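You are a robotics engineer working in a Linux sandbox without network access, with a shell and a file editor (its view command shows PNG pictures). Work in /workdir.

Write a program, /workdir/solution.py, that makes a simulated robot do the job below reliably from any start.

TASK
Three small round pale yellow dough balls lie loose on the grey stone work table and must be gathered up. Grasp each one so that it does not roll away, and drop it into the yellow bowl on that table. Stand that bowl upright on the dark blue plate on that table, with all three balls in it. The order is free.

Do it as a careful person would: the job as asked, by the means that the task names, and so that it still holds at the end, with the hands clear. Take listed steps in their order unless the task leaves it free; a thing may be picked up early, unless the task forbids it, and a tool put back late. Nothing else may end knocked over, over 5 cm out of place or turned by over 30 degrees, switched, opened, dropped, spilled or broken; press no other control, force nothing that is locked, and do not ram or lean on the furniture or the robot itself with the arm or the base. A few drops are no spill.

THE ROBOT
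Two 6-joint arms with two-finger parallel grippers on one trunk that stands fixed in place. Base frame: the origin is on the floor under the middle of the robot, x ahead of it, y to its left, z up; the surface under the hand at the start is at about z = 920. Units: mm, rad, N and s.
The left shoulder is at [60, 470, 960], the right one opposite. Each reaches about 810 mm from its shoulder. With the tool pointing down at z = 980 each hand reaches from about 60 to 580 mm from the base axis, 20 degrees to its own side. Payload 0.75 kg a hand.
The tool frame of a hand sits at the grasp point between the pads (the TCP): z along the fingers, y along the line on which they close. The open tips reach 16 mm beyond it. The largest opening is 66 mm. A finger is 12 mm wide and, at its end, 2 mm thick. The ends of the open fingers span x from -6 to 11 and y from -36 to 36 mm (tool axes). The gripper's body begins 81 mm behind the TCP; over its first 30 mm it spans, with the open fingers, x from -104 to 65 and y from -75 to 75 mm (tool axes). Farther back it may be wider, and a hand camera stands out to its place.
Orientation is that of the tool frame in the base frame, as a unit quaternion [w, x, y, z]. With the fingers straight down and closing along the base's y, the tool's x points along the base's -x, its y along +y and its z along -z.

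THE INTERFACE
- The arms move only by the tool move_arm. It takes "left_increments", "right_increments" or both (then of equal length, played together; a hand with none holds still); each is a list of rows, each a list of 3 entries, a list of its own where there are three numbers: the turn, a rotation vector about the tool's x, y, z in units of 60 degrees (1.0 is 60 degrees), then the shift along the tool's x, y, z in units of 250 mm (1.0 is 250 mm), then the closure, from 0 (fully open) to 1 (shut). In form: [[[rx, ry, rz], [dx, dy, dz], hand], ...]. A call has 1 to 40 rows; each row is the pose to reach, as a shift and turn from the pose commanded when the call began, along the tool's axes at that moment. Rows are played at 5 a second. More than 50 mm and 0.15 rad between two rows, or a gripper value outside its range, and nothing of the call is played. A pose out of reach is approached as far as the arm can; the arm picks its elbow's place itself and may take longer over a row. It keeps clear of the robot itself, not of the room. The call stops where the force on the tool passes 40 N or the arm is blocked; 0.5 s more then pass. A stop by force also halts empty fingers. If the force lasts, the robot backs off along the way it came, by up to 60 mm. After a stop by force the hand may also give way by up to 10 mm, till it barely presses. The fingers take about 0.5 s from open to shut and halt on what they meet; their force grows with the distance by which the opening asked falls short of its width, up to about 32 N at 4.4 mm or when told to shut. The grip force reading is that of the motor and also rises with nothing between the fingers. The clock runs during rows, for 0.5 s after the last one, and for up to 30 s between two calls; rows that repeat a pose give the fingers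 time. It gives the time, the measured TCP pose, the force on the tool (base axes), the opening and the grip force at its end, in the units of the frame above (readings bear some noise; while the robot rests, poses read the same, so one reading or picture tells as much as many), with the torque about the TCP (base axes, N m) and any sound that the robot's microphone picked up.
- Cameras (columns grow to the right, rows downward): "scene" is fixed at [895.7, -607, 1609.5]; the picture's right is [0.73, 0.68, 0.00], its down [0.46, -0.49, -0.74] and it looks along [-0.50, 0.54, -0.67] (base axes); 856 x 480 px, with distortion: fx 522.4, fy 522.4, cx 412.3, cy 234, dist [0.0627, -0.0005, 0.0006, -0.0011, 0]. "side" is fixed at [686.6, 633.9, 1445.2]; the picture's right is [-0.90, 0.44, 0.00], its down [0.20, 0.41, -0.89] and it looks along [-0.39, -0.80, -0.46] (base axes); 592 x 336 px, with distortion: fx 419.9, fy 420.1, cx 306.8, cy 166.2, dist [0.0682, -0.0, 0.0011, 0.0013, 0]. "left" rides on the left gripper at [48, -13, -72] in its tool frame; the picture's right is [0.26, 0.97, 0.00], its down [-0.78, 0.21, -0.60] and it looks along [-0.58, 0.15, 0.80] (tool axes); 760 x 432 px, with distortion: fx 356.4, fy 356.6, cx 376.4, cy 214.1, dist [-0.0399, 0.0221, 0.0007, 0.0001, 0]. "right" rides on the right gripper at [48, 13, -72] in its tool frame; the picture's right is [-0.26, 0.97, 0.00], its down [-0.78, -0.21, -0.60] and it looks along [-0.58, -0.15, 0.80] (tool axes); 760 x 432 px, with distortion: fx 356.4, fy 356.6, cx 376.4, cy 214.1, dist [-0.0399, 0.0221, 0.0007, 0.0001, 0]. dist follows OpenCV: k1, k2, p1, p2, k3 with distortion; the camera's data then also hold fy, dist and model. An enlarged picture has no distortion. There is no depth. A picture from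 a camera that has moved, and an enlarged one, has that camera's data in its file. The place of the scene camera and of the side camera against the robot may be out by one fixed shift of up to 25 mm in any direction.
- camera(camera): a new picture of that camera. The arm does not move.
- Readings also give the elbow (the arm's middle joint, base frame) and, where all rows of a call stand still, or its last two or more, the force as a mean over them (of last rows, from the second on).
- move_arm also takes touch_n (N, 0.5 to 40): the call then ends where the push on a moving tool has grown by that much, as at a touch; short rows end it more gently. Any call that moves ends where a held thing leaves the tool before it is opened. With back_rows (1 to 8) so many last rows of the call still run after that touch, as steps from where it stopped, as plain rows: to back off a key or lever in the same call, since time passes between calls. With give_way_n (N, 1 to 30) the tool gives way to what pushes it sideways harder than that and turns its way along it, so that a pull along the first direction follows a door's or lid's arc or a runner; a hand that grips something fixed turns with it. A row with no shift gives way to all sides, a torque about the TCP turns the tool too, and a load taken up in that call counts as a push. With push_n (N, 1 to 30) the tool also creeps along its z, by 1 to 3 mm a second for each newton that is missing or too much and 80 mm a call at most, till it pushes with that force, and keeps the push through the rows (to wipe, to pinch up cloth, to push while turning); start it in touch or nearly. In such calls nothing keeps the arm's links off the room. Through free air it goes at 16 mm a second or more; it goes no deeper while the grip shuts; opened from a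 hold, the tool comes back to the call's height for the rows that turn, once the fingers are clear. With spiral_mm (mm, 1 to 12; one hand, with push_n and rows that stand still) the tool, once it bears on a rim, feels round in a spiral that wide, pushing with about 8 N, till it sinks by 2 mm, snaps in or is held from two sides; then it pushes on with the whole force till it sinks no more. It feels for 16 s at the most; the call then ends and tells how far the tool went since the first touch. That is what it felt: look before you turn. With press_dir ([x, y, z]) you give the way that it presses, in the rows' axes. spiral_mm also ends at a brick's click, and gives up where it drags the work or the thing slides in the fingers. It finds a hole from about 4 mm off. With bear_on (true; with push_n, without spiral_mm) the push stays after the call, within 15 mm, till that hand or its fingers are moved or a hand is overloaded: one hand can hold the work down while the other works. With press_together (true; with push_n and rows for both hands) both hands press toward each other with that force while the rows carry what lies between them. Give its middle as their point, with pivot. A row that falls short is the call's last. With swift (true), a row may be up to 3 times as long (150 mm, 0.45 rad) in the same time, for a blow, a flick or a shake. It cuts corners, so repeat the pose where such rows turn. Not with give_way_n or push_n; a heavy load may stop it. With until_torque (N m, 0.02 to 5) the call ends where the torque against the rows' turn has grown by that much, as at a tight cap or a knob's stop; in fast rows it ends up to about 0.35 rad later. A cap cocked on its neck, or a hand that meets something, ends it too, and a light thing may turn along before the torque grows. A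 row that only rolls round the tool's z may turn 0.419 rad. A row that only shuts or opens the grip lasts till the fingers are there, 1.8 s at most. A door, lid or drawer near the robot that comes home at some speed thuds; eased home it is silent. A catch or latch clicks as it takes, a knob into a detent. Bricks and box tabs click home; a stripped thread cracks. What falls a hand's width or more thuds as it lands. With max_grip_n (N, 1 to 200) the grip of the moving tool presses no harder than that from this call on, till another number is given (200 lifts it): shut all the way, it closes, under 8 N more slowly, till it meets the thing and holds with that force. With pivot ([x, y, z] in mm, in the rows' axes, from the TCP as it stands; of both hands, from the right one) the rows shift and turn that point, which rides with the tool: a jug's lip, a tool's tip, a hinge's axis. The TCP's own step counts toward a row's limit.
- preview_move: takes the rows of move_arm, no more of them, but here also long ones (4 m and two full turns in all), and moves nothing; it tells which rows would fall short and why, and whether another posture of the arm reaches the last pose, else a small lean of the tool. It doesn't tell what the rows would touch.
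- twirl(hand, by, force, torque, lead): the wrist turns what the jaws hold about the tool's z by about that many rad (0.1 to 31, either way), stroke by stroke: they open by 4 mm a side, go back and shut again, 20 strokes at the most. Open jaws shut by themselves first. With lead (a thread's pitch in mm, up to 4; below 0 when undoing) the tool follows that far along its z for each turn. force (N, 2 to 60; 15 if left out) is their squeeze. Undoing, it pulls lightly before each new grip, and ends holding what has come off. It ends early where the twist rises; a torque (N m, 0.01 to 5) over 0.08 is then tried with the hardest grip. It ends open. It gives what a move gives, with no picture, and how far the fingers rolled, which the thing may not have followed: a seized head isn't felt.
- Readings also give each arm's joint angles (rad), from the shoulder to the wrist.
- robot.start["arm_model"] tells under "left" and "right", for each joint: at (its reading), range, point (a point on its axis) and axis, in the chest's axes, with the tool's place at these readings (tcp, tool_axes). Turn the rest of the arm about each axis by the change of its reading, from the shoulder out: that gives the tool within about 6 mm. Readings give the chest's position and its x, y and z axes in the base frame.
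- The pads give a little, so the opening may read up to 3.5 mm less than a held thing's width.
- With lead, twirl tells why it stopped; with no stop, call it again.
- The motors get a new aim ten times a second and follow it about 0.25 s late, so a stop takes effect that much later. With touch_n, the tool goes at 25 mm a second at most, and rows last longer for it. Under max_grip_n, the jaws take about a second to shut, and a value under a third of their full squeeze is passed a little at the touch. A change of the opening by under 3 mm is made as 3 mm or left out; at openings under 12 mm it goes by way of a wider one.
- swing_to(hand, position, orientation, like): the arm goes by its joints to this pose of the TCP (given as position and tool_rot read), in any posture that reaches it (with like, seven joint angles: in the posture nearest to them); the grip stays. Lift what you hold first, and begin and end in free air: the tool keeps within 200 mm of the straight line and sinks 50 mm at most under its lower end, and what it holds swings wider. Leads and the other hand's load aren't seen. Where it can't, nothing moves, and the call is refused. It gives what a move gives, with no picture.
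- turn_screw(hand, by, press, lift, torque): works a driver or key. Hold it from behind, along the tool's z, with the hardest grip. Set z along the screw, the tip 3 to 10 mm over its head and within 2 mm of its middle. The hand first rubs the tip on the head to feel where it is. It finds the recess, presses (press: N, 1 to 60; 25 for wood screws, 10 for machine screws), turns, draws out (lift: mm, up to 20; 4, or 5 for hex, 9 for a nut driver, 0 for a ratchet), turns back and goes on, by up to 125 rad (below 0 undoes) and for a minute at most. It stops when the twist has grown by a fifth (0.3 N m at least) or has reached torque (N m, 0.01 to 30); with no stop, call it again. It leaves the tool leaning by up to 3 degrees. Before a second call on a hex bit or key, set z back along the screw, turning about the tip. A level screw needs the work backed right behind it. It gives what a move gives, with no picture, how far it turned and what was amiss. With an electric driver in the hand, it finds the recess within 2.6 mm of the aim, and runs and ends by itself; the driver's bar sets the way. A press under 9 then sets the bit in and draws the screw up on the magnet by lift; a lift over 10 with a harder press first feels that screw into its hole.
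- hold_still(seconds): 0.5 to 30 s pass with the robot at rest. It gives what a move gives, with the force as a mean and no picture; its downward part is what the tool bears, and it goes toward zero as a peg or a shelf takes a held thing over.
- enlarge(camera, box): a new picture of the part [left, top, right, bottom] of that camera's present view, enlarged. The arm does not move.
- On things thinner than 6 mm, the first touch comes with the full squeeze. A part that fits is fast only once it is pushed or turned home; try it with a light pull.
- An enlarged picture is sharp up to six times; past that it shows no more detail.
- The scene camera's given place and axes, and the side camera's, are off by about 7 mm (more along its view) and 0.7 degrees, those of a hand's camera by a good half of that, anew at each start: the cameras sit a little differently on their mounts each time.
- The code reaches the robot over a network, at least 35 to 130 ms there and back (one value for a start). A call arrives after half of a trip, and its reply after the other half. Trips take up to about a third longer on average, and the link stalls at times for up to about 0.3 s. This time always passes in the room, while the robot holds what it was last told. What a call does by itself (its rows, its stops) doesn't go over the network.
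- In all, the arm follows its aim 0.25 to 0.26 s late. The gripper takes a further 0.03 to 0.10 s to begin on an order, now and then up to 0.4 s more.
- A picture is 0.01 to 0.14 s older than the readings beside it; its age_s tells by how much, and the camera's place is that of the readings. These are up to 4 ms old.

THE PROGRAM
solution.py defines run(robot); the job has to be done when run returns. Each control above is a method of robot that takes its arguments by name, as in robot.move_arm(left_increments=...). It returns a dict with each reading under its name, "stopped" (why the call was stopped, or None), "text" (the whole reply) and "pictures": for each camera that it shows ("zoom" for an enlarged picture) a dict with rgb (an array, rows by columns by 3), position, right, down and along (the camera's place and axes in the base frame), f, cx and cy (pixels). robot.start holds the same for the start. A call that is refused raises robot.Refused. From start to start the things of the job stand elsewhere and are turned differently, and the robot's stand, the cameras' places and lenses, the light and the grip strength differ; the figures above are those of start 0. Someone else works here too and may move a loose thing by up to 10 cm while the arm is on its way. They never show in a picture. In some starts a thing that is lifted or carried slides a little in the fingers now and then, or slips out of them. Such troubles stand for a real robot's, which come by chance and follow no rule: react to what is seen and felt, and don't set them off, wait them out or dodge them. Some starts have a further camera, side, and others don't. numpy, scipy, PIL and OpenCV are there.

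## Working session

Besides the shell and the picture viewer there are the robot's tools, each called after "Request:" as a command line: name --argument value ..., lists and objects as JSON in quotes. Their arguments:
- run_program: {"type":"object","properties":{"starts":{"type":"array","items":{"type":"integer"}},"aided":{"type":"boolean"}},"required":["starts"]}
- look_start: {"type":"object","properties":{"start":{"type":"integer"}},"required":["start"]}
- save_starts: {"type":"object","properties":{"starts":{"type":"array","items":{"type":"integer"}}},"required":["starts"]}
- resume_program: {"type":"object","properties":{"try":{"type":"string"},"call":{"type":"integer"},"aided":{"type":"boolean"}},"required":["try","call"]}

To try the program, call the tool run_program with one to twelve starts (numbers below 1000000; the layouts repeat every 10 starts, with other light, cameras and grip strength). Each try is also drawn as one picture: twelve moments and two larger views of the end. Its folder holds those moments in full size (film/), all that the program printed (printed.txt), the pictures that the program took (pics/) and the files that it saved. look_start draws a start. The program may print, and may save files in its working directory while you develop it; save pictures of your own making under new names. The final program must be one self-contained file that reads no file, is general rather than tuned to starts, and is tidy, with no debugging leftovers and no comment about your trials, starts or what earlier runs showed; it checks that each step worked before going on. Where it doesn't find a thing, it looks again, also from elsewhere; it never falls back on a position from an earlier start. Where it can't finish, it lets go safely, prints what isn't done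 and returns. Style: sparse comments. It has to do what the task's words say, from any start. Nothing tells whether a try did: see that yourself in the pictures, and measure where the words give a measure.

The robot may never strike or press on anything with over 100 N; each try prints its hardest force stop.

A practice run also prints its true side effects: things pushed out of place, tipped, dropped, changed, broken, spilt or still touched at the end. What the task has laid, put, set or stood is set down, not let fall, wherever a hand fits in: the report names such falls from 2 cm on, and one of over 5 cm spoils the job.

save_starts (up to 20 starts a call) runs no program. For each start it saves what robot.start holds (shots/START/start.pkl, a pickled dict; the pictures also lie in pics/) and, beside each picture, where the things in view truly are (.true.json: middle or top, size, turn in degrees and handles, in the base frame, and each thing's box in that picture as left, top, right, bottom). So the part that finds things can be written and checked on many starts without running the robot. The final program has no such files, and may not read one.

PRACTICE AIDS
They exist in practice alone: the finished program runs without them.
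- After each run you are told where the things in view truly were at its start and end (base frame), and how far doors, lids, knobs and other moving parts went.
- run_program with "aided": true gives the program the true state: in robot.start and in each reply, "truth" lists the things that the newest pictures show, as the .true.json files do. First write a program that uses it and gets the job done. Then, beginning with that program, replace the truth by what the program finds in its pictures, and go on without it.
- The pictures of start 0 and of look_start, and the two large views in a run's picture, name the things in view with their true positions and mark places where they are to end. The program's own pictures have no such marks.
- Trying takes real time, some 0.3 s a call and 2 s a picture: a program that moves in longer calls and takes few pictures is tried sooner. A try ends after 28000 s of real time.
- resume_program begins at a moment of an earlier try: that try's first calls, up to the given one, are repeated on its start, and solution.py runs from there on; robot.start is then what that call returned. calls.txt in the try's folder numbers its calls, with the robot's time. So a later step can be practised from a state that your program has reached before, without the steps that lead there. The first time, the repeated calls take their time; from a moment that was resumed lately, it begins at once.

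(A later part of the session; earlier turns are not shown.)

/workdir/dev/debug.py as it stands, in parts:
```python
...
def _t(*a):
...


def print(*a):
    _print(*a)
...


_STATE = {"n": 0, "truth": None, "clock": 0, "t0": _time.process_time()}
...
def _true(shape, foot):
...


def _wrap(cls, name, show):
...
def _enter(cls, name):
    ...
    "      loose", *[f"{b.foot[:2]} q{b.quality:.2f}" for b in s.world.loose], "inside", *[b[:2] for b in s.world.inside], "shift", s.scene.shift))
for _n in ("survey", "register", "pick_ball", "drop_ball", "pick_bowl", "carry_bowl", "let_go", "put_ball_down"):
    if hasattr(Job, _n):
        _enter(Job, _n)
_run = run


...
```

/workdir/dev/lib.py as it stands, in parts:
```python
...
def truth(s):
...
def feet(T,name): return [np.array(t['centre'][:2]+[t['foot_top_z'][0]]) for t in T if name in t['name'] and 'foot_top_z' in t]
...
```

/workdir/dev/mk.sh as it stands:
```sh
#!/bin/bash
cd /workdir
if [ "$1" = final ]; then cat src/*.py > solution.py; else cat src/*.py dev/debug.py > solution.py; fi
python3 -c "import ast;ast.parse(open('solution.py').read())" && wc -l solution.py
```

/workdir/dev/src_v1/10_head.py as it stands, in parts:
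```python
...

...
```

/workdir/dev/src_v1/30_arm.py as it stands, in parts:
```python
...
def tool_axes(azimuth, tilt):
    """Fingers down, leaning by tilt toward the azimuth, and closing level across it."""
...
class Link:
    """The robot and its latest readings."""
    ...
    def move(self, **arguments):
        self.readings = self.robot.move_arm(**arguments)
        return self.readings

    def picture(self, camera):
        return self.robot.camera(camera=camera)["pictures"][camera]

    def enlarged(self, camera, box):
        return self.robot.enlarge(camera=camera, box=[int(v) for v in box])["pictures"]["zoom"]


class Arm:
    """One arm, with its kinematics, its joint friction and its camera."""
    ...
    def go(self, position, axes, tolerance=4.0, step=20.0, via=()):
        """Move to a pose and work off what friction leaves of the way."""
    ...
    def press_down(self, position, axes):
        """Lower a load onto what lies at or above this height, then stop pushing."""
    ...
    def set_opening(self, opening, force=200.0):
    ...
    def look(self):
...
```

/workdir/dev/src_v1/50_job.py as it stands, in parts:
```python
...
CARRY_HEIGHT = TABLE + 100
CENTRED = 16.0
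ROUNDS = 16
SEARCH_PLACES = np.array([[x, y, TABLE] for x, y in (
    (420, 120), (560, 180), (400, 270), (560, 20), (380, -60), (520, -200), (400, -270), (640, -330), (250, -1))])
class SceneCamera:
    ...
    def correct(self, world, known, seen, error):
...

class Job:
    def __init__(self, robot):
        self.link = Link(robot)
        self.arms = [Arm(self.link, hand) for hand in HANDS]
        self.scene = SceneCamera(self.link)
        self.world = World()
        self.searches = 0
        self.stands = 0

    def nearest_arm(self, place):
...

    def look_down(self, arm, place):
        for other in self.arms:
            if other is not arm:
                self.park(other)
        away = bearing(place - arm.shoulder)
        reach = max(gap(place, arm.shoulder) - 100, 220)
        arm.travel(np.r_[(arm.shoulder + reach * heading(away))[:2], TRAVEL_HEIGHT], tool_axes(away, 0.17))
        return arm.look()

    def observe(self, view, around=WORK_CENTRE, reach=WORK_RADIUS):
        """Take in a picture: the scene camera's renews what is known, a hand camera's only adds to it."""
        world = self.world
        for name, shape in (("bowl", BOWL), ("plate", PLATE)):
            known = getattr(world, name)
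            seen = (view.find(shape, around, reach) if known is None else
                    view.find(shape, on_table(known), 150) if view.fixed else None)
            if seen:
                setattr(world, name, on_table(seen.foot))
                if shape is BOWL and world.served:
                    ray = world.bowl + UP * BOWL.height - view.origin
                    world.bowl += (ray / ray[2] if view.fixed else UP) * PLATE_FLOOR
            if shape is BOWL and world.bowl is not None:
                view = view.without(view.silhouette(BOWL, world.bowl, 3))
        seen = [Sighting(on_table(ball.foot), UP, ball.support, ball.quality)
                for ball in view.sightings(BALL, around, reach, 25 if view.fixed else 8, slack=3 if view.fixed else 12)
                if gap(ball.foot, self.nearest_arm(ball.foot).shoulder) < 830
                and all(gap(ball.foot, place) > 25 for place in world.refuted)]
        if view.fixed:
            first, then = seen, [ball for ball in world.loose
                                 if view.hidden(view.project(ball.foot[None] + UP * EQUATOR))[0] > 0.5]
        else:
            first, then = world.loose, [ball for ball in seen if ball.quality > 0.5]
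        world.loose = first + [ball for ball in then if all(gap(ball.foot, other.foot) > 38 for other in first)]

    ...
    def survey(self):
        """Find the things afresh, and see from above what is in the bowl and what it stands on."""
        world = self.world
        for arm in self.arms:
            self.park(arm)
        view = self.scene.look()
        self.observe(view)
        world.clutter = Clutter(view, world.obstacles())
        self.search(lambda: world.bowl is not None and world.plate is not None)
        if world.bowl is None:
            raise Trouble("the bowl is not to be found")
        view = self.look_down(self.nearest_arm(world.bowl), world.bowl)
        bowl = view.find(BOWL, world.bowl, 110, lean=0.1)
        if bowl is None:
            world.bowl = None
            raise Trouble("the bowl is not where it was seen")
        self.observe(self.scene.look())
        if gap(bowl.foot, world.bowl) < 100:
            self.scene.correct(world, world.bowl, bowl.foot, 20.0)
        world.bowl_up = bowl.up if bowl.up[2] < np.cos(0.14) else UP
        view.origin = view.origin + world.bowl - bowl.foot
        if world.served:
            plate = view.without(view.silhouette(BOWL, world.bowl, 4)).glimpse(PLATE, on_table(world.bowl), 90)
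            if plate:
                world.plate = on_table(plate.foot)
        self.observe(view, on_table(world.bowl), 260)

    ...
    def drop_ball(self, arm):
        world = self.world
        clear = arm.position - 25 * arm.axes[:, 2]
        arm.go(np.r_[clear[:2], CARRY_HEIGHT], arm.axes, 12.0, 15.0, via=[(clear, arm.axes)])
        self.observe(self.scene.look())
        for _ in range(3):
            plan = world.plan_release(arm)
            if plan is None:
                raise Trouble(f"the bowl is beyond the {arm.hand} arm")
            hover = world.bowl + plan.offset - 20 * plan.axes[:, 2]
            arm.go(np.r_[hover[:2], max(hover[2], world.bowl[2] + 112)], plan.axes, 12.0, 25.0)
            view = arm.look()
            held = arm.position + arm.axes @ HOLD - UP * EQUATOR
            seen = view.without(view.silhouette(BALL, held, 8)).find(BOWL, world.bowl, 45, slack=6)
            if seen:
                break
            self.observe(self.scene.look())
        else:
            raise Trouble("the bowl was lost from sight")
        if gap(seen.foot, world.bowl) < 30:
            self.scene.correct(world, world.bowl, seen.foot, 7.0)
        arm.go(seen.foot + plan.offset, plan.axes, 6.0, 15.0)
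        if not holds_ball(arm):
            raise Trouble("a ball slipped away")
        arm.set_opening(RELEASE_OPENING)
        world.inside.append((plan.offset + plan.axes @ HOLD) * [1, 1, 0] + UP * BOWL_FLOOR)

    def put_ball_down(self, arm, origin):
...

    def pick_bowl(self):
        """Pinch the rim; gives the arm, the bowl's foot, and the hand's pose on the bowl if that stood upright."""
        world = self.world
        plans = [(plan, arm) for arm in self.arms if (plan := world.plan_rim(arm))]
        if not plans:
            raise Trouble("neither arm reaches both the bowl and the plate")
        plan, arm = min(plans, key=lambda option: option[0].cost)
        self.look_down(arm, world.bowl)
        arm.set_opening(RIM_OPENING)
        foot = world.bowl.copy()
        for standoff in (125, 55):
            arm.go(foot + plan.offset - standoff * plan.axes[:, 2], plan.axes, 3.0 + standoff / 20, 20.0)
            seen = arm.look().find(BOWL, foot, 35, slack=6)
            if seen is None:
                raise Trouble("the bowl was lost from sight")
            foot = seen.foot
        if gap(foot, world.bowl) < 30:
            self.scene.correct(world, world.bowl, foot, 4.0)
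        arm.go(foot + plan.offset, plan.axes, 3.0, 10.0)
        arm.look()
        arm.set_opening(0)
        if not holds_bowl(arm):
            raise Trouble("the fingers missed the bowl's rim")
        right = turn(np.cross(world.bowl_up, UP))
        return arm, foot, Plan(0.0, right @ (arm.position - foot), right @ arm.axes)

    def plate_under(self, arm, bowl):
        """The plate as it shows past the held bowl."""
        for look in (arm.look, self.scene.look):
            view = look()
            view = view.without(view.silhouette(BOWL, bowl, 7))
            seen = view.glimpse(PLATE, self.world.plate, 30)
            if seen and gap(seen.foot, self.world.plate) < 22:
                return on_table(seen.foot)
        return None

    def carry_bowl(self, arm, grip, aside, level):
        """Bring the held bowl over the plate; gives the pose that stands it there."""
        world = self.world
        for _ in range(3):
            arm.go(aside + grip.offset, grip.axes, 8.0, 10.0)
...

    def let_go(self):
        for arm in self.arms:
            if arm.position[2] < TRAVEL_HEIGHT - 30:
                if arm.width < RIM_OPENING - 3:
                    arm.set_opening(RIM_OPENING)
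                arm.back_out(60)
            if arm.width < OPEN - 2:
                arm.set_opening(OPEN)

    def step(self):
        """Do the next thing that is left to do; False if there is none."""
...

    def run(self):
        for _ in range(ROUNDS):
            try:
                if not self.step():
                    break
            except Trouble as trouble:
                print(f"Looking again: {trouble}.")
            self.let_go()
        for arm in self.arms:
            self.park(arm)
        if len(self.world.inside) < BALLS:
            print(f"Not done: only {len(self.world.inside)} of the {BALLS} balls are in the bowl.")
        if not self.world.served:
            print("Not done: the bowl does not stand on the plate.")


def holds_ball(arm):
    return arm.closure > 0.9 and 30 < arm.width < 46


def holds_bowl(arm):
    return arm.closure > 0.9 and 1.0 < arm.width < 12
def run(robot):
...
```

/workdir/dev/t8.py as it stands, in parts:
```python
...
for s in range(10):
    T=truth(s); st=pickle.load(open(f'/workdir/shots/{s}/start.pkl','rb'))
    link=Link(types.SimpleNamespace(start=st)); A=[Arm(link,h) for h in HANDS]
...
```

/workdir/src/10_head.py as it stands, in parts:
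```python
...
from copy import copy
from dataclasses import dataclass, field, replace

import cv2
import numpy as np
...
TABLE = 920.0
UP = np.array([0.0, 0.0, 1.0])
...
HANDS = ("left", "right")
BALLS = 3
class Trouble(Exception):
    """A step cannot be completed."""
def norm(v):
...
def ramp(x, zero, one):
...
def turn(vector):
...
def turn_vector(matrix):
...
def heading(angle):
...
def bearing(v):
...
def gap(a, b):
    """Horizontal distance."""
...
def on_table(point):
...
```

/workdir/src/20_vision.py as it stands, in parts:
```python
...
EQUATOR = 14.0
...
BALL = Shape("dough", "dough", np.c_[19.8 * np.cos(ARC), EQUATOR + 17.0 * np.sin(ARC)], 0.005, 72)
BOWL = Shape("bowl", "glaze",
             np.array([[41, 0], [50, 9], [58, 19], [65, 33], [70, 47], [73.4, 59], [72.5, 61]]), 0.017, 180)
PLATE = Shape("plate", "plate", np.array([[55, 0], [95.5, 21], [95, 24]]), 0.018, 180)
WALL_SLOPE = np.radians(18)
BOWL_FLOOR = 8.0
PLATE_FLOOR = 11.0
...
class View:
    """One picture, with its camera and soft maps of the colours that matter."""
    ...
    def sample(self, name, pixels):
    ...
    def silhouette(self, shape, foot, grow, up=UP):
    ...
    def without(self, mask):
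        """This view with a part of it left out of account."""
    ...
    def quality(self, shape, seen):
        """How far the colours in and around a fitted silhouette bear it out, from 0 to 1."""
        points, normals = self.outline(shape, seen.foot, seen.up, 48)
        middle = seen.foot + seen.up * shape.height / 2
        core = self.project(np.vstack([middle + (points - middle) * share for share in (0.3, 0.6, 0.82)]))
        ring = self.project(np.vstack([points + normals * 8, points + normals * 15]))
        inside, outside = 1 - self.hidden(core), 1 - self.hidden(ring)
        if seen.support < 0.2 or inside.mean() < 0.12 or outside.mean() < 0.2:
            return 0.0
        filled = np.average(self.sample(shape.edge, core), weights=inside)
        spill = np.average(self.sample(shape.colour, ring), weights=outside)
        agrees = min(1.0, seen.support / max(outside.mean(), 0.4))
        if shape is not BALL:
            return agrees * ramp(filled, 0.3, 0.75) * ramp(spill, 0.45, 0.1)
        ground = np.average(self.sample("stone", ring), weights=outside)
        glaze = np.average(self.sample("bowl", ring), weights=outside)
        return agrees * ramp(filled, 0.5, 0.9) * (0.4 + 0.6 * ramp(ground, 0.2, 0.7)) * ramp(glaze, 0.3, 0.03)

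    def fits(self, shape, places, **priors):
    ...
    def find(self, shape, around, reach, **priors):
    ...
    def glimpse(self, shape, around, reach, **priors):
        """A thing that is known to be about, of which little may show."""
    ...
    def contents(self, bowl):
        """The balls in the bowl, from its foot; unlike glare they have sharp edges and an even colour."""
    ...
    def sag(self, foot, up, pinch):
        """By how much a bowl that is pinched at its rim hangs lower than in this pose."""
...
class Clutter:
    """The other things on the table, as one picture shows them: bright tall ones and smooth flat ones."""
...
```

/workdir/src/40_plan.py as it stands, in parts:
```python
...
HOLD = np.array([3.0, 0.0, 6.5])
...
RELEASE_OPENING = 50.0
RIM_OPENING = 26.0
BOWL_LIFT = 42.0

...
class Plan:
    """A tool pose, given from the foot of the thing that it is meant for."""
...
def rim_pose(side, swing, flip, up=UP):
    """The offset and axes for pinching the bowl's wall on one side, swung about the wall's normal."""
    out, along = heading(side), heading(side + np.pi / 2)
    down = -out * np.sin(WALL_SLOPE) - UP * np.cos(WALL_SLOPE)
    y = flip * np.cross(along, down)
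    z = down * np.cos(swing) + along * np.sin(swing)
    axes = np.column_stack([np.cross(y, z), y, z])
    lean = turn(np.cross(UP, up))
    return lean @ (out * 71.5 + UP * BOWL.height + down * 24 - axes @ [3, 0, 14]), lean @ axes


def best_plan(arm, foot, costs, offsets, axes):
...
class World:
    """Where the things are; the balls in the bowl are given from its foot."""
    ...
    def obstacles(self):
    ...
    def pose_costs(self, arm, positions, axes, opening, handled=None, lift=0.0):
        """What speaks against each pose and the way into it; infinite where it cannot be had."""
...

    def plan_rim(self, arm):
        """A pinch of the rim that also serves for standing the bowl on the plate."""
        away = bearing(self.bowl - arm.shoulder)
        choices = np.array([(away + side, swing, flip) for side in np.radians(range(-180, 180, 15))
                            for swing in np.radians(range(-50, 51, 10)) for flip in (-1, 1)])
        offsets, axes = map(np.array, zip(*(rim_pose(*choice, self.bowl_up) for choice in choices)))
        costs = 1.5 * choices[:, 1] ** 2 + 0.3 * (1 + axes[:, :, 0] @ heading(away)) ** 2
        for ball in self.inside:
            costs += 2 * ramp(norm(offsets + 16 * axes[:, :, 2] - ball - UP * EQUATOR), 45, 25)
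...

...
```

```bash
cd /workdir && python3 - <<'E'
def sub(p, *pairs):
    s=open(p).read()
    for a,b in pairs:
        assert s.count(a)==1,(p,a,s.count(a))
        s=s.replace(a,b)
    open(p,'w').write(s)
def between(p,a,b,new):
    s=open(p).read(); i=s.index(a); j=s.index(b,i) if b else len(s)
    open(p,'w').write(s[:i]+new+s[j:])

sub('src/20_vision.py',
('''        ground = np.average(self.sample("stone", ring), weights=outside)
        glaze = np.average(self.sample("bowl", ring), weights=outside)
        return agrees * ramp(filled, 0.5, 0.9) * (0.4 + 0.6 * ramp(ground, 0.2, 0.7)) * ramp(glaze, 0.3, 0.03)
''','''        stone, glaze, plate = (np.average(self.sample(name, ring), weights=outside)
                               for name in ("stone", "bowl", "plate"))
        ground = ramp(stone + plate, 0.2, 0.7) * ramp(glaze, 0.3, 0.03)
        return agrees * ramp(filled, 0.5, 0.9) * np.interp(ground, [0, 1], [0.3 if self.fixed else 0.65, 1])
'''))
sub('src/30_arm.py',
('''        self.readings = self.robot.move_arm(**arguments)
        return self.readings
''','''        try:
            self.readings = self.robot.move_arm(**arguments)
        except self.robot.Refused as refusal:
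            raise Trouble(f"a move was refused ({refusal})") from refusal
        return self.readings
'''),
('''
    def enlarged(self, camera, box):
        return self.robot.enlarge(camera=camera, box=[int(v) for v in box])["pictures"]["zoom"]
''',''))
sub('src/40_plan.py',
('RIM_OPENING = 26.0\n','RIM_OPENING = 30.0\nPINCH_DEPTH = 27.0\n'),
('down * 24 -','down * PINCH_DEPTH -'))
between('src/40_plan.py','    def plan_rim(',None,'''    def stand_poses(self, arm, offsets, axes):
        """Costs and poses on the plate, also with the bowl tipped back about its heel, which gains reach."""
        foot = self.plate + UP * PLATE_FLOOR
        back = heading(bearing(arm.shoulder - foot))
        heel, leans = back * BOWL.rings[0, 0], np.radians([0, 6, 12, 17])
        tips = np.array([turn(np.cross(UP, back) * lean) for lean in leans])
        costs = np.repeat(25 * leans ** 2, len(offsets))
        offsets = (heel + (offsets - heel) @ tips.transpose(0, 2, 1)).reshape(-1, 3)
        axes = (tips[:, None] @ axes).reshape(-1, 3, 3)
        costs += replace(self, bowl=None).pose_costs(arm, foot + offsets, axes, RIM_OPENING, lift=30)
        return costs, offsets, axes

    def plan_rim(self, arm):
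        """A pinch of the rim that also serves for standing the bowl on the plate."""
        away = bearing(self.bowl - arm.shoulder)
        choices = np.array([(away + side, swing, flip) for side in np.radians(range(-180, 180, 15))
                            for swing in np.radians(range(-40, 41, 10)) for flip in (-1, 1)])
        offsets, axes = map(np.array, zip(*(rim_pose(*choice, self.bowl_up) for choice in choices)))
        costs = 4 * choices[:, 1] ** 2 + 0.3 * (1 + axes[:, :, 0] @ heading(away)) ** 2
        for ball in self.inside:
            costs += 2 * ramp(norm(offsets + 16 * axes[:, :, 2] - ball - UP * EQUATOR), 45, 25)
        costs += replace(self, bowl=None).pose_costs(arm, self.bowl + offsets, axes, RIM_OPENING, lift=BOWL_LIFT)
        spin = turn(UP * (bearing(self.plate - arm.shoulder) - away))
        costs += self.stand_poses(arm, offsets @ spin.T, spin @ axes)[0].reshape(-1, len(costs)).min(axis=0)
        return best_plan(arm, self.bowl, costs, offsets, axes)

    def plan_stand(self, arm, grip, origin):
        """How to turn the held bowl on its way to the plate."""
        swings = np.radians(range(-60, 61, 10))
        turned = bearing(self.plate - arm.shoulder) - bearing(origin - arm.shoulder)
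        spins = np.array([turn(UP * (turned + swing)) for swing in swings])
        costs, offsets, axes = self.stand_poses(arm, spins @ grip.offset, spins @ grip.axes)
        return best_plan(arm, self.plate + UP * PLATE_FLOOR, costs + np.resize(swings ** 2, len(costs)), offsets, axes)


''')

J='src/50_job.py'
sub(J,('CENTRED = 16.0\nROUNDS = 16\n','CENTRED = 18.0\nROUNDS = 24\n'),
('''class Job:
''','''class Load:
    """The bowl in a hand; heights are those at which that arm met the table."""

    def __init__(self, arm, grip, world):
        self.arm, self.world = arm, world
        self.origin = arm.position - grip.offset
        self.table = self.origin[2] - (world.bowl[2] - TABLE)
        right = turn(np.cross(world.bowl_up, UP))
        self.grip = Plan(grip.cost, right @ grip.offset, right @ grip.axes)
        self.firm = arm.look().sag(*self.pose, arm.position)
        self.sag = 0.0

    @property
    def pose(self):
        """The bowl's foot and its upward axis, had it not slid."""
        turned = self.arm.axes @ self.grip.axes.T
        return self.arm.position - turned @ self.grip.offset, turned[:, 2]

    def inspect(self):
        """See how far the bowl has slid in the fingers."""
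        if not holds_bowl(self.arm):
            raise Trouble("the bowl slipped away")
        view = self.arm.look()
        self.sag = max(0.0, 0.75 * (view.sag(*self.pose, self.arm.position) - self.firm))
        return view

    def plate_in(self, view):
        foot, up = self.pose
        view = view.without(view.silhouette(BOWL, foot - UP * self.sag, 8, up))
        return view.glimpse(PLATE, self.world.plate, 115)

    def carry(self, place, plan):
        """Bring the bowl over a place, low above the table and higher across the plate's rim."""
        arm, start = self.arm, self.pose[0]
        offset, swing = arm.position - start, turn_vector(arm.axes.T @ plan.axes)
        poses = []
        for share in np.linspace(0, 1, 2 + int(gap(start, place) / 15)):
            foot = start + (place - start) * share
            foot[2] = self.table + self.sag + np.interp(gap(foot, self.world.plate), [0, 115, 175], [52, 58, BOWL_LIFT])
            poses.append((foot + offset + (plan.offset - offset) * share, arm.axes @ turn(swing * share)))
        arm.go(*poses[-1], 5.0, 15.0 if len(poses) > 2 else 10.0, via=poses[:-1])

    def set_down(self, place, height, plan):
        position = np.r_[place[:2], self.table + height + self.sag] + plan.offset
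        self.arm.go(position + UP * 16, plan.axes, 4.0, 8.0)
        self.arm.press_down(position - UP * 5, plan.axes)


class Job:
'''),
('''        self.stands = 0
''','''        self.regrips = 0
        self.stands = 0
'''),
('''                and all(gap(ball.foot, place) > 25 for place in world.refuted)]
''','''                and (world.bowl is None or gap(ball.foot, world.bowl) > 68)
                and all(gap(ball.foot, place) > 25 for place in world.refuted)]
'''),
('''        if gap(bowl.foot, world.bowl) < 100:
''','''        if len(self.scene.rows) == 1 and gap(bowl.foot, world.bowl) < 100:
'''),
('''        view.origin = view.origin + world.bowl - bowl.foot
''','''        world.inside = view.contents(bowl.foot)
        view.origin = view.origin + world.bowl - bowl.foot
'''),
('''            hover = world.bowl + plan.offset - 20 * plan.axes[:, 2]
''','''            hover = world.bowl + plan.offset - 20 * plan.axes[:, 2] + 40 * heading(bearing(plan.axes[:, 0]))
'''),
('''            seen = view.without(view.silhouette(BALL, held, 8)).find(BOWL, world.bowl, 45, slack=6)
            if seen:
                break
            self.observe(self.scene.look())
''','''            seen = view.without(view.silhouette(BALL, held, 8)).glimpse(BOWL, world.bowl, 110)
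            if seen is None:
                self.observe(self.scene.look())
            elif gap(seen.foot, world.bowl) > 30:
                world.bowl[:2] = seen.foot[:2]
            else:
                break
'''),
('''        if gap(seen.foot, world.bowl) < 30:
            self.scene.correct(world, world.bowl, seen.foot, 7.0)
        arm.go(seen.foot + plan.offset, plan.axes, 6.0, 15.0)
''','''        target = seen.foot + plan.offset
        above = target - 15 * plan.axes[:, 2]
        arm.go(target, plan.axes, 6.0, 15.0, via=[(np.r_[above[:2], max(above[2], world.bowl[2] + 92)], plan.axes)])
'''),
('''        world.inside.append((plan.offset + plan.axes @ HOLD) * [1, 1, 0] + UP * BOWL_FLOOR)
''',''))
between(J,'    def pick_bowl(','    def let_go(','''    def pick_bowl(self):
        world = self.world
        plans = [(plan, arm) for arm in self.arms if (plan := world.plan_rim(arm))]
        if not plans:
            raise Trouble("neither arm reaches both the bowl and the plate")
        plan, arm = min(plans, key=lambda option: option[0].cost)
        self.rise_over(arm, world.bowl)
        arm.set_opening(RIM_OPENING)
        foot = world.bowl.copy()
        for aside, standoff in ((40, 125), (15, 70), (0, 42)):
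            arm.go(foot + plan.offset + plan.axes @ [aside, 0, -standoff], plan.axes, 2.0 + standoff / 20, 20.0)
            seen = arm.look().glimpse(BOWL, np.r_[foot[:2], world.bowl[2]], 20 + aside / 2, up=world.bowl_up)
            if seen is None:
                raise Trouble("the bowl was lost from sight")
            foot = seen.foot
        if gap(foot, world.bowl) < 30:
            self.scene.correct(world, world.bowl, foot, 4.0)
        arm.go(foot + plan.offset, plan.axes, 3.0, 10.0)
        arm.set_opening(0)
        if not holds_bowl(arm):
            raise Trouble("the fingers missed the bowl's rim")
        return Load(arm, plan, world)

    def bring_over_plate(self, load):
        """Lift the bowl and carry it till it hangs over the plate; gives the pose that stands it there."""
        world, arm = self.world, load.arm
        load.carry(load.origin, load.grip)
        load.inspect()
        if load.sag > 7 and self.regrips < 3:
            self.regrips += 1
            raise Trouble("the bowl slid in the fingers")
        seen = load.plate_in(self.scene.look())
        for _ in range(3):
            if seen:
                world.plate = on_table(seen.foot)
            plan = world.plan_stand(arm, load.grip, load.origin)
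            if plan is None:
                raise Trouble(f"the plate is beyond the {arm.hand} arm")
            load.carry(world.plate, plan)
            seen = load.plate_in(load.inspect()) or load.plate_in(self.scene.look())
            if seen is None or gap(seen.foot, world.plate) < 20:
                break
        if seen:
            world.plate = on_table(world.plate + 0.7 * (seen.foot - world.plate))
        return plan

    def serve(self):
        world = self.world
        load = self.pick_bowl()
        try:
            plan = self.bring_over_plate(load)
        except Trouble:
            if holds_bowl(load.arm):
                load.carry(load.origin, load.grip)
                load.set_down(load.origin, load.origin[2] - load.table, load.grip)
            world.bowl = None
            raise
        world.bowl = world.plate + UP * PLATE_FLOOR
        self.stands += 1
        load.set_down(world.plate, PLATE_FLOOR, plan)

''')
sub(J,('''    def look_down(self, arm, place):
''','''    def rise_over(self, arm, place):
'''),
('''tool_axes(away, 0.17))
        return arm.look()
''','''tool_axes(away, 0.17))

    def look_down(self, arm, place):
        self.rise_over(arm, place)
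        return arm.look()
'''))
between(J,'    def run(self):','def holds_ball','''    def run(self):
        world = self.world
        for _ in range(ROUNDS):
            try:
                self.let_go()
                if not self.step():
                    break
            except Trouble as trouble:
                print(f"Looking again: {trouble}.")
        for action in [self.let_go] + [partial(self.park, arm) for arm in self.arms]:
            try:
                action()
            except Trouble as trouble:
                print(f"The hands may not be clear: {trouble}.")
        if len(world.inside) < BALLS:
            print(f"Not done: only {len(world.inside)} of the {BALLS} balls show in the bowl.")
        if not world.served:
            print("Not done: the bowl does not stand on the plate.")


''')
sub('src/10_head.py',('field, replace\n','field, replace\nfrom functools import partial\n'))
sub('dev/debug.py',('"carry_bowl", "let_go"','"bring_over_plate", "let_go"'),
('_run = run\n','''_wrap(Load, "inspect", lambda s, o: _t(f"      sag {s.sag} firm {s.firm} pose {s.pose[0]}" + _true(BOWL, s.pose[0]), [(t["centre"], t.get("tilt")) for t in _STATE["truth"] or [] if "bowl" in t["name"]]))
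_enter(Load, "set_down")
_run = run
'''))
E
cat > dev/t19.py <<'E'
from lib import *
import time
for s in range(10):
    T=truth(s); st=pickle.load(open(f'/workdir/shots/{s}/start.pkl','rb'))
    link=Link(types.SimpleNamespace(start=st)); A=[Arm(link,h) for h in HANDS]
    w=World(bowl=feet(T,'bowl')[0],plate=feet(T,'plate')[0]); v=View(st['pictures']['scene'],fixed=True); w.clutter=Clutter(v,w.obstacles())
    for extra in (0,40,80):
      w2=replace(w,plate=w.plate+extra*heading(bearing(w.plate-A[1].shoulder)))
      for a in A:
        t=time.time(); p=w2.plan_rim(a)
        if p:
            q=w2.plan_stand(a,p,w.bowl); away=bearing(w.bowl-a.shoulder)
            lean=np.degrees(np.arccos((q.axes@p.axes.T)[2,2])) if q else -1
            print(s,extra,a.hand,'d %.0f cost %.2f side %.0f swing %.0f'%(gap(w2.plate,a.shoulder),p.cost,np.degrees((bearing(p.offset)-away+np.pi)%(2*np.pi)-np.pi),np.degrees(np.arcsin(p.axes[2,0]/np.cos(WALL_SLOPE)))),'stand %.2f lean %.0f'%(q.cost if q else -1,lean),'%.1fs'%(time.time()-t))
E
cd dev && python3 t19.py 2>&1 | grep -v Warn
```

```text
0 0 right d 519 cost 2.00 side -102 swing 0 stand 0.00 lean 0 0.5s
0 40 right d 559 cost 2.01 side -117 swing 0 stand 0.00 lean 0 0.5s
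0 80 right d 599 cost 2.08 side -147 swing 0 stand 0.00 lean 0 0.4s
1 0 right d 506 cost 0.00 side -102 swing 0 stand 0.00 lean 0 0.6s
1 40 right d 546 cost 0.01 side -117 swing 0 stand 0.00 lean 0 0.5s
1 80 right d 586 cost 0.03 side -132 swing 0 stand 0.00 lean 0 0.4s
2 0 left d 806 cost 7.82 side -145 swing 40 stand 4.64 lean 17 0.1s
2 0 right d 617 cost 0.08 side -147 swing 0 stand 0.00 lean 0 0.3s
2 40 right d 657 cost 0.61 side -152 swing -20 stand 0.00 lean 0 0.2s
2 80 right d 697 cost 1.31 side -152 swing -20 stand 0.71 lean 6 0.2s
3 0 left d 782 cost 4.57 side 126 swing -40 stand 2.56 lean 12 0.1s
3 0 right d 540 cost 0.01 side -117 swing 0 stand 0.00 lean 0 0.5s
3 40 left d 784 cost 4.62 side 126 swing -40 stand 2.62 lean 12 0.1s
3 40 right d 580 cost 0.07 side -132 swing 0 stand 0.00 lean 0 0.4s
3 80 left d 788 cost 5.62 side -130 swing 40 stand 2.62 lean 12 0.1s
3 80 right d 620 cost 0.19 side -135 swing -10 stand 0.00 lean 0 0.3s
4 0 right d 551 cost 2.01 side -117 swing 0 stand 0.00 lean 0 0.4s
4 40 right d 591 cost 2.03 side -132 swing 0 stand 0.00 lean 0 0.3s
4 80 right d 631 cost 2.16 side -162 swing 0 stand 0.00 lean 0 0.3s
5 0 right d 581 cost 0.03 side -132 swing 0 stand 0.00 lean 0 0.4s
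5 40 right d 621 cost 0.16 side -135 swing -10 stand 0.00 lean 0 0.4s
5 80 right d 661 cost 0.74 side -152 swing -20 stand 0.00 lean 0 0.3s
6 0 right d 580 cost 2.03 side -132 swing 0 stand 0.00 lean 0 0.4s
6 40 right d 620 cost 2.14 side 147 swing -0 stand 0.03 lean 0 0.4s
6 80 right d 660 cost 2.61 side -152 swing -20 stand 0.00 lean 0 0.3s
7 0 right d 531 cost 0.01 side 117 swing -0 stand 0.00 lean 0 0.5s
7 40 right d 571 cost 0.03 side 132 swing -0 stand 0.00 lean 0 0.5s
7 80 right d 611 cost 0.07 side 147 swing -0 stand 0.00 lean 0 0.4s
8 0 right d 729 cost 2.28 side 139 swing -30 stand 1.11 lean 6 0.2s
8 40 right d 769 cost 4.19 side 126 swing -40 stand 2.19 lean 12 0.2s
9 0 left d 750 cost 5.17 side 126 swing -40 stand 1.16 lean 6 0.2s
9 0 right d 607 cost 2.08 side -147 swing 0 stand 0.00 lean 0 0.3s
9 40 left d 753 cost 5.26 side 126 swing -40 stand 1.25 lean 6 0.1s
9 40 right d 647 cost 2.36 side -165 swing -10 stand 0.05 lean 0 0.3s
9 80 left d 758 cost 5.41 side 126 swing -40 stand 1.41 lean 6 0.1s
9 80 right d 687 cost 3.08 side 137 swing -20 stand 0.49 lean 6 0.2s
```

```bash
cd /workdir && dev/mk.sh
```

```text
1291 solution.py
```

Request:
run_program --starts '[8,6,2,7]' --aided true

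```text
start 8: the program ran to its end; ended at 194 s after 130 calls; force stops 1, the hardest at 40 N; side effects: none; picture: runs/008_start8/film.png
truly, at the start (base frame, mm): masa ball middle [383.0, 114.0, 935.0], turned 126.0 degrees; egg bowl middle [381.0, -162.0, 950.0], turned -90.0 degrees; masa ball middle [352.0, 47.0, 935.0], turned 3.0 degrees; masa ball middle [472.0, 6.0, 935.0], turned 115.0 degrees; side plate middle [709.0, -138.0, 932.0], turned -77.0 degrees; front pasta roll middle [435.0, 305.0, 1032.0], turned to 0.0 degrees (shut 0.0, open 360.0); pasta roller crank middle [302.0, 338.0, 972.0], turned to 0.0 degrees (shut 0.0, open 360.0); back pasta roll middle [435.0, 338.0, 1032.0], turned to 0.0 degrees (shut 0.0, open 360.0); pasta thickness dial middle [536.0, 335.0, 1030.0], turned to -0.0 degrees (shut 0.0, open 180.0); kitchen scale middle [630.0, 125.0, 929.0], turned 0.0 degrees
truly, at the end (base frame, mm): masa ball middle [680.0, -168.0, 949.0], turned 98.0 degrees; egg bowl middle [701.0, -145.0, 959.0], turned -99.0 degrees; masa ball middle [720.0, -150.0, 949.0], turned -32.0 degrees; masa ball middle [685.0, -118.0, 950.0], turned -55.0 degrees; side plate middle [709.0, -138.0, 932.0], turned -77.0 degrees; back pasta roll middle [435.0, 338.0, 1032.0], turned to 0.0 degrees (shut 0.0, open 360.0); pasta roller crank middle [302.0, 338.0, 972.0], turned to 0.0 degrees (shut 0.0, open 360.0); front pasta roll middle [435.0, 305.0, 1032.0], turned to 0.0 degrees (shut 0.0, open 360.0); pasta thickness dial middle [536.0, 335.0, 1030.0], turned to -0.0 degrees (shut 0.0, open 180.0); pasta dough middle [590.0, 395.0, 928.0], turned 0.0 degrees
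truly, parts that move: front pasta roll turns from 0 (shut) to 360 (open) degrees: 0 at the start, 0 to 0 on the way, 0 at the end; pasta roller crank turns from 0 (shut) to 360 (open) degrees: 0 at the start, 0 to 0 on the way, 0 at the end; back pasta roll turns from 0 (shut) to 360 (open) degrees: 0 at the start, 0 to 0 on the way, 0 at the end; pasta thickness dial turns from 0 (shut) to 180 (open) degrees: -0 at the start, -0 to -0 on the way, -0 at the end; kitchen scale tare button slides from 0 (shut) to 2 (open) mm: -0 at the start, -0 to -0 on the way, -0 at the end
The right arm stopped: stopped in row 3 (right hand): the force on the tool passed its limit at 40 N (the readings are from after the stop); the commanded pose is now the measured one
Looking again: the right arm was stopped.
Not done: only 2 of the 3 balls show in the bowl.

start 6: the program ran to its end; ended at 174 s after 113 calls; force stops 0; side effects: none; picture: runs/008_start6/film.png
truly, at the start (base frame, mm): masa ball middle [472.0, 99.0, 935.0], turned -40.0 degrees; egg bowl middle [356.0, -60.0, 950.0], turned -34.0 degrees; masa ball middle [521.0, 152.0, 935.0], turned -60.0 degrees; masa ball middle [586.0, 115.0, 935.0], turned 105.0 degrees; side plate middle [562.0, -180.0, 932.0], turned -70.0 degrees
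truly, at the end (base frame, mm): masa ball middle [551.0, -201.0, 949.0], turned -120.0 degrees; egg bowl middle [549.0, -178.0, 959.0], turned -49.0 degrees; masa ball middle [543.0, -160.0, 949.0], turned -105.0 degrees; masa ball middle [514.0, -186.0, 953.0], turned 82.0 degrees; side plate middle [562.0, -180.0, 932.0], turned -70.0 degrees
truly, parts that move: pasta roller crank turns from 0 (shut) to 360 (open) degrees: 0 at the start, 0 to 0 on the way, 0 at the end; front pasta roll turns from 0 (shut) to 360 (open) degrees: 0 at the start, 0 to 0 on the way, 0 at the end; back pasta roll turns from 0 (shut) to 360 (open) degrees: 0 at the start, 0 to 0 on the way, 0 at the end; pasta thickness dial turns from 0 (shut) to 180 (open) degrees: -0 at the start, -0 to -0 on the way, -0 at the end; kitchen scale tare button slides from 0 (shut) to 2 (open) mm: -0 at the start, -0 to -0 on the way, -0 at the end

start 2: the program ran to its end; ended at 169 s after 111 calls; force stops 0; side effects: none; picture: runs/008_start2/film.png
truly, at the start (base frame, mm): masa ball middle [622.0, 228.0, 935.0], turned -29.0 degrees; egg bowl middle [359.0, 15.0, 950.0], turned 38.0 degrees; masa ball middle [474.0, 144.0, 935.0], turned -12.0 degrees; masa ball middle [583.0, 180.0, 935.0], turned 53.0 degrees; side plate middle [583.0, -143.0, 932.0], turned -33.0 degrees
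truly, at the end (base frame, mm): masa ball middle [556.0, -163.0, 954.0], turned -133.0 degrees; egg bowl middle [580.0, -141.0, 959.0], turned 16.0 degrees; masa ball middle [592.0, -163.0, 949.0], turned -50.0 degrees; masa ball middle [576.0, -122.0, 949.0], turned -43.0 degrees; side plate middle [583.0, -143.0, 932.0], turned -33.0 degrees
truly, parts that move: pasta roller crank turns from 0 (shut) to 360 (open) degrees: 0 at the start, 0 to 0 on the way, 0 at the end; front pasta roll turns from 0 (shut) to 360 (open) degrees: 0 at the start, 0 to 0 on the way, 0 at the end; back pasta roll turns from 0 (shut) to 360 (open) degrees: 0 at the start, 0 to 0 on the way, 0 at the end; pasta thickness dial turns from 0 (shut) to 180 (open) degrees: -0 at the start, -0 to -0 on the way, -0 at the end; kitchen scale tare button slides from 0 (shut) to 2 (open) mm: -0 at the start, -0 to -0 on the way, -0 at the end

start 7: the program ran to its end; ended at 167 s after 115 calls; force stops 0; side effects: none; picture: runs/008_start7/film.png
truly, at the start (base frame, mm): masa ball middle [518.0, 115.0, 935.0], turned -153.0 degrees; egg bowl middle [322.0, -105.0, 950.0], turned 40.0 degrees; masa ball middle [388.0, -2.0, 935.0], turned 149.0 degrees; masa ball middle [418.0, 63.0, 935.0], turned -127.0 degrees; side plate middle [540.0, -243.0, 932.0], turned 0.0 degrees; pasta roller crank middle [630.0, 344.0, 972.0], turned to 0.0 degrees (shut 0.0, open 360.0)
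truly, at the end (base frame, mm): masa ball middle [520.0, -275.0, 952.0], turned 136.0 degrees; egg bowl middle [538.0, -247.0, 959.0], turned 8.0 degrees; masa ball middle [524.0, -219.0, 954.0], turned 107.0 degrees; masa ball middle [550.0, -245.0, 949.0], turned -166.0 degrees; side plate middle [540.0, -243.0, 932.0], turned 0.0 degrees; pasta roller crank middle [630.0, 344.0, 972.0], turned to 0.0 degrees (shut 0.0, open 360.0)
truly, parts that move: pasta roller crank turns from 0 (shut) to 360 (open) degrees: 0 at the start, 0 to 0 on the way, 0 at the end; kitchen scale tare button slides from 0 (shut) to 2 (open) mm: -0 at the start, -0 to -0 on the way, -0 at the end; front pasta roll turns from 0 (shut) to 360 (open) degrees: 0 at the start, 0 to 0 on the way, 0 at the end; back pasta roll turns from 0 (shut) to 360 (open) degrees: 0 at the start, 0 to 0 on the way, 0 at the end; pasta thickness dial turns from 0 (shut) to 180 (open) degrees: -0 at the start, -0 to -0 on the way, -0 at the end
```

```bash
cd /workdir && cut -c1-190 runs/008_start8/trace.txt | sed -n '/pick_bowl/,$p' | head -90; grep -n -B6 -A4 'stopped' runs/008_start8/trace.txt | cut -c1-200 | head -40
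```

```text
== pick_bowl after #83 t=119
   #84 right go [ 312.6 -229.3 1150. ] miss [-0.1  0.3  1.8] 0.3deg tilt 10 w 65.9 F [5.  3.5 0. ]
   #85 right opening (30.0,) {} -> 30.0 grip 0.1
   #86 right go [ 281.2 -252.5 1052.2] miss [-1.4 -0.3  1.7] 0.6deg tilt 35 w 30.0 F [7.1 5.5 3.4]
      #87 camera {'camera': 'right'}
      glimpse hand bowl [ 387.2 -173.6  921.9] d [  2.2 -13.3   1.9] q 1.00 sup 0.56 lean 3 err [  6.2 -11.6   1.9]
   #88 right go [ 332.8 -256.1 1020.7] miss [-1.7  0.5 -4.2] 0.9deg tilt 35 w 30.0 F [-8.8 -4.9 -2.6]
      #89 camera {'camera': 'right'}
      glimpse hand bowl [ 383.8 -169.9  917.6] d [-3.4  3.7 -2.4] q 0.79 sup 0.32 lean 2 err [ 2.8 -7.9 -2.4]
   #90 right go [ 356.5 -247.9 1000.5] miss [-1.3 -1.5 -1.6] 0.4deg tilt 35 w 30.0 F [-10.9  -5.9  -2.8]
      #91 camera {'camera': 'right'}
      glimpse hand bowl [ 381.5 -167.2  917.6] d [-2.3  2.7 -2.4] q 0.68 sup 0.27 lean 2 err [ 0.5 -5.2 -2.4]
   #92 right go [ 375.5 -234.4  965.9] miss [-0.1  1.1 -0.7] 0.4deg tilt 35 w 30.0 F [-10.8  -8.8  -1.8]
   #93 right opening (0,) {} -> 4.7 grip 20.4
      #94 camera {'camera': 'right'}
== bring_over_plate after #94 t=133 
   #95 right go [ 376.8 -232.8 1008.7] miss [ 1.  -1.2 -3.5] 0.7deg tilt 35 w 4.7 F [  0.2  -0.3 -14.2]
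      #96 camera {'camera': 'right'}
      sag 4.5 firm 4 pose [ 383.4 -167.3  956.1] err [13.4 -1.3  5.1] [([370.0, -166.0, 985.0], 3)]
      #97 camera {'camera': 'scene'}
      glimpse scene plate [ 710.4 -141.   920. ] d [-2.9  1.4  0. ] q 0.72 sup 0.60 lean 2 err [ 1.4 -3.   0. ]
   #99 right go [ 681.  -206.  1021.9] miss [ 0.2 -0.1  3.4] 0.2deg tilt 40 w 4.7 F [ 0.   0.  -8.9]
      #100 camera {'camera': 'right'}
      sag 3.0 firm 4 pose [ 710.1 -141.1  982.6] err [15.1  0.9  8.6] [([695.0, -142.0, 1012.0], 6)]
      glimpse hand plate [ 709.1 -141.9  918.9] d [-1.3 -0.9 -1.1] q 0.00 sup 0.16 lean 0 err [ 0.1 -3.9 -1.1]
== set_down after #100 t=142   
      #101 TEXT clock: 143.7 | left_position: [305.7, 471.6, 1164.7] | left_tool_rot: [0.092, -0.002, 0.996, -0.002] | left_force: [-0.3, -0.2, 1.0] | left_torque: [-0.02, -0.01, 0.03] | lef
!! The right arm stopped: stopped in row 3 (right hand): the force on the tool passed its limit at 40 N (the readings are from after the stop); the commanded pose is now the measured one
!! Looking again: the right arm was stopped.
== let_go after #101 t=144
   #102 right opening (30.0,) {} -> 29.6 grip 0.0
   #104 right opening (66.0,) {} -> 65.9 grip 0.0
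== survey after #104 t=149
   #105 right go [ 310.1 -470.  1160. ] miss [-1.2 -2.4  4.2] 0.8deg tilt 10 w 65.9 F [10.2  0.9  8.1]
      #106 camera {'camera': 'scene'}
      find scene bowl [ 699.2 -142.5  920. ] d [-10.2  -0.9   0. ] q 0.72 sup 0.57 lean 0 err [-1.8  2.5 -8. ]
      find scene plate None near [ 709.5 -141.6  920. ]
      loose inside [20.  8.] [-28.  20.] [-16. -22.] shift [ 12.  -17.6  11.4]
   #107 right go [ 612.9 -192.4 1150. ] miss [-119.5  -54.6   -4.1] 0.4deg tilt 10 w 65.9 F [-23.6 -13.9 -20.6]
      #108 camera {'camera': 'right'}
      find hand bowl [ 703.9 -167.7  925. ] d [  1.7 -20.2  -6. ] q 0.99 sup 0.88 lean 2 err [  2.9 -22.7  -3. ]
      #109 camera {'camera': 'scene'}
      find scene bowl [ 698.9 -142.5  920. ] d [-3.3  5.   0. ] q 0.67 sup 0.55 lean 0 err [-2.1  2.5 -8. ]
      find scene plate None near [ 709.5 -141.6  920. ]
      loose inside [20.  8.] [-28.  20.] [-16. -22.] shift [ 12.  -17.6  11.4]
      glimpse hand plate [ 707.8 -141.9  920.7] d [5.9 5.6 0.7] q 0.37 sup 0.31 lean 2 err [-1.2 -3.9  0.7]
      loose inside [18.  0.] [-10.  28.] shift [ 12.  -17.6  11.4]
   #110 right go [ 310.1 -470.  1160. ] miss [ 3.  -3.   9.9] 0.5deg tilt 10 w 65.9 F [11.4  1.3 10. ]
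   #111 left go [ 348.3  189.7 1150. ] miss [ 1.9 -2.6 -0.8] 0.3deg tilt 10 w 65.9 F [-11.2  12.8 -13.7]
      #112 camera {'camera': 'left'}
      loose inside [18.  0.] [-10.  28.] shift [ 12.  -17.6  11.4]
   #113 left go [ 473.5  230.2 1150. ] miss [ 1.6 -0.3  1.6] 0.3deg tilt 10 w 65.9 F [-21.1  11.4 -18.1]
      #114 camera {'camera': 'left'}
      loose inside [18.  0.] [-10.  28.] shift [ 12.  -17.6  11.4]
   #115 left go [ 313.8  320.7 1150. ] miss [-3.5  1.7 -3.6] 0.5deg tilt 10 w 65.9 F [10.7 -5.2  8.8]
      #116 camera {'camera': 'left'}
      loose inside [18.  0.] [-10.  28.] shift [ 12.  -17.6  11.4]
   #117 left go [ 485.7   86.9 1150. ] miss [-61.4  55.8  -1.8] 0.3deg tilt 10 w 65.9 F [-19.2  18.5 -19.8]
      #118 camera {'camera': 'left'}
      loose inside [18.  0.] [-10.  28.] shift [ 12.  -17.6  11.4]
   #119 left go [ 310.1  470.  1160. ] miss [-1.4  2.2 -0.2] 0.5deg tilt 10 w 65.9 F [ 9.9 -1.6  7.2]
   #120 right go [ 318.5 -138.8 1150. ] miss [-3.2  4.6 -1.4] 0.6deg tilt 10 w 65.9 F [-10.2 -15.4 -14.1]
      #121 camera {'camera': 'right'}
      loose inside [18.  0.] [-10.  28.] shift [ 12.  -17.6  11.4]
   #122 right go [ 433.8 -250.6 1150. ] miss [-0.4 -2.3 -2.8] 0.5deg tilt 10 w 65.9 F [-17.5  -9.8 -15.1]
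      #123 camera {'camera': 'right'}
      loose inside [18.  0.] [-10.  28.] shift [ 12.  -17.6  11.4]
   #124 right go [ 313.8 -320.7 1150. ] miss [-0.4 -1.7  5.2] 0.5deg tilt 10 w 65.9 F [10.3  7.7  9.3]
      #125 camera {'camera': 'right'}
      loose inside [18.  0.] [-10.  28.] shift [ 12.  -17.6  11.4]
   #126 right go [ 542.8 -353.5 1150. ] miss [-6.6  3.1 -7.4] 0.4deg tilt 10 w 65.9 F [-27.2  -5.  -20.4]
      #127 camera {'camera': 'right'}
      loose inside [18.  0.] [-10.  28.] shift [ 12.  -17.6  11.4]
   #128 right go [ 212.5  -93.7 1150. ] miss [1.3 2.6 3.8] 0.2deg tilt 10 w 65.9 F [-3.7 -8.7 -6.5]
      #129 camera {'camera': 'right'}
      loose inside [18.  0.] [-10.  28.] shift [ 12.  -17.6  11.4]
== let_go after #129 t=190
   #130 right go [ 310.1 -470.  1160. ] miss [ 0.8 -2.9  5.4] 0.4deg tilt 10 w 65.9 F [ -8.7   1.4 -10.2]
!! Not done: only 2 of the 3 balls show in the bowl.
calls 130 clock 194 cpu 23
179-   #99 right go [ 681.  -206.  1021.9] miss [ 0.2 -0.1  3.4] 0.2deg tilt 40 w 4.7 F [ 0.   0.  -8.9]
180-      #100 camera {'camera': 'right'}
181-      sag 3.0 firm 4 pose [ 710.1 -141.1  982.6] err [15.1  0.9  8.6] [([695.0, -142.0, 1012.0], 6)]
182-      glimpse hand plate [ 709.1 -141.9  918.9] d [-1.3 -0.9 -1.1] q 0.00 sup 0.16 lean 0 err [ 0.1 -3.9 -1.1]
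183-== set_down after #100 t=142   
184-      #101 TEXT clock: 143.7 | left_position: [305.7, 471.6, 1164.7] | left_tool_rot: [0.092, -0.002, 0.996, -0.002] | left_force: [-0.3, -0.2, 1.0] | left_torque: [-0.02, -0.01, 0.03] | left_widt
185:!! The right arm stopped: stopped in row 3 (right hand): the force on the tool passed its limit at 40 N (the readings are from after the stop); the commanded pose is now the measured one
186:!! Looking again: the right arm was stopped.
187-== let_go after #101 t=144
188-   #102 right opening (30.0,) {} -> 29.6 grip 0.0
189-   #104 right opening (66.0,) {} -> 65.9 grip 0.0
190-== survey after #104 t=149
```

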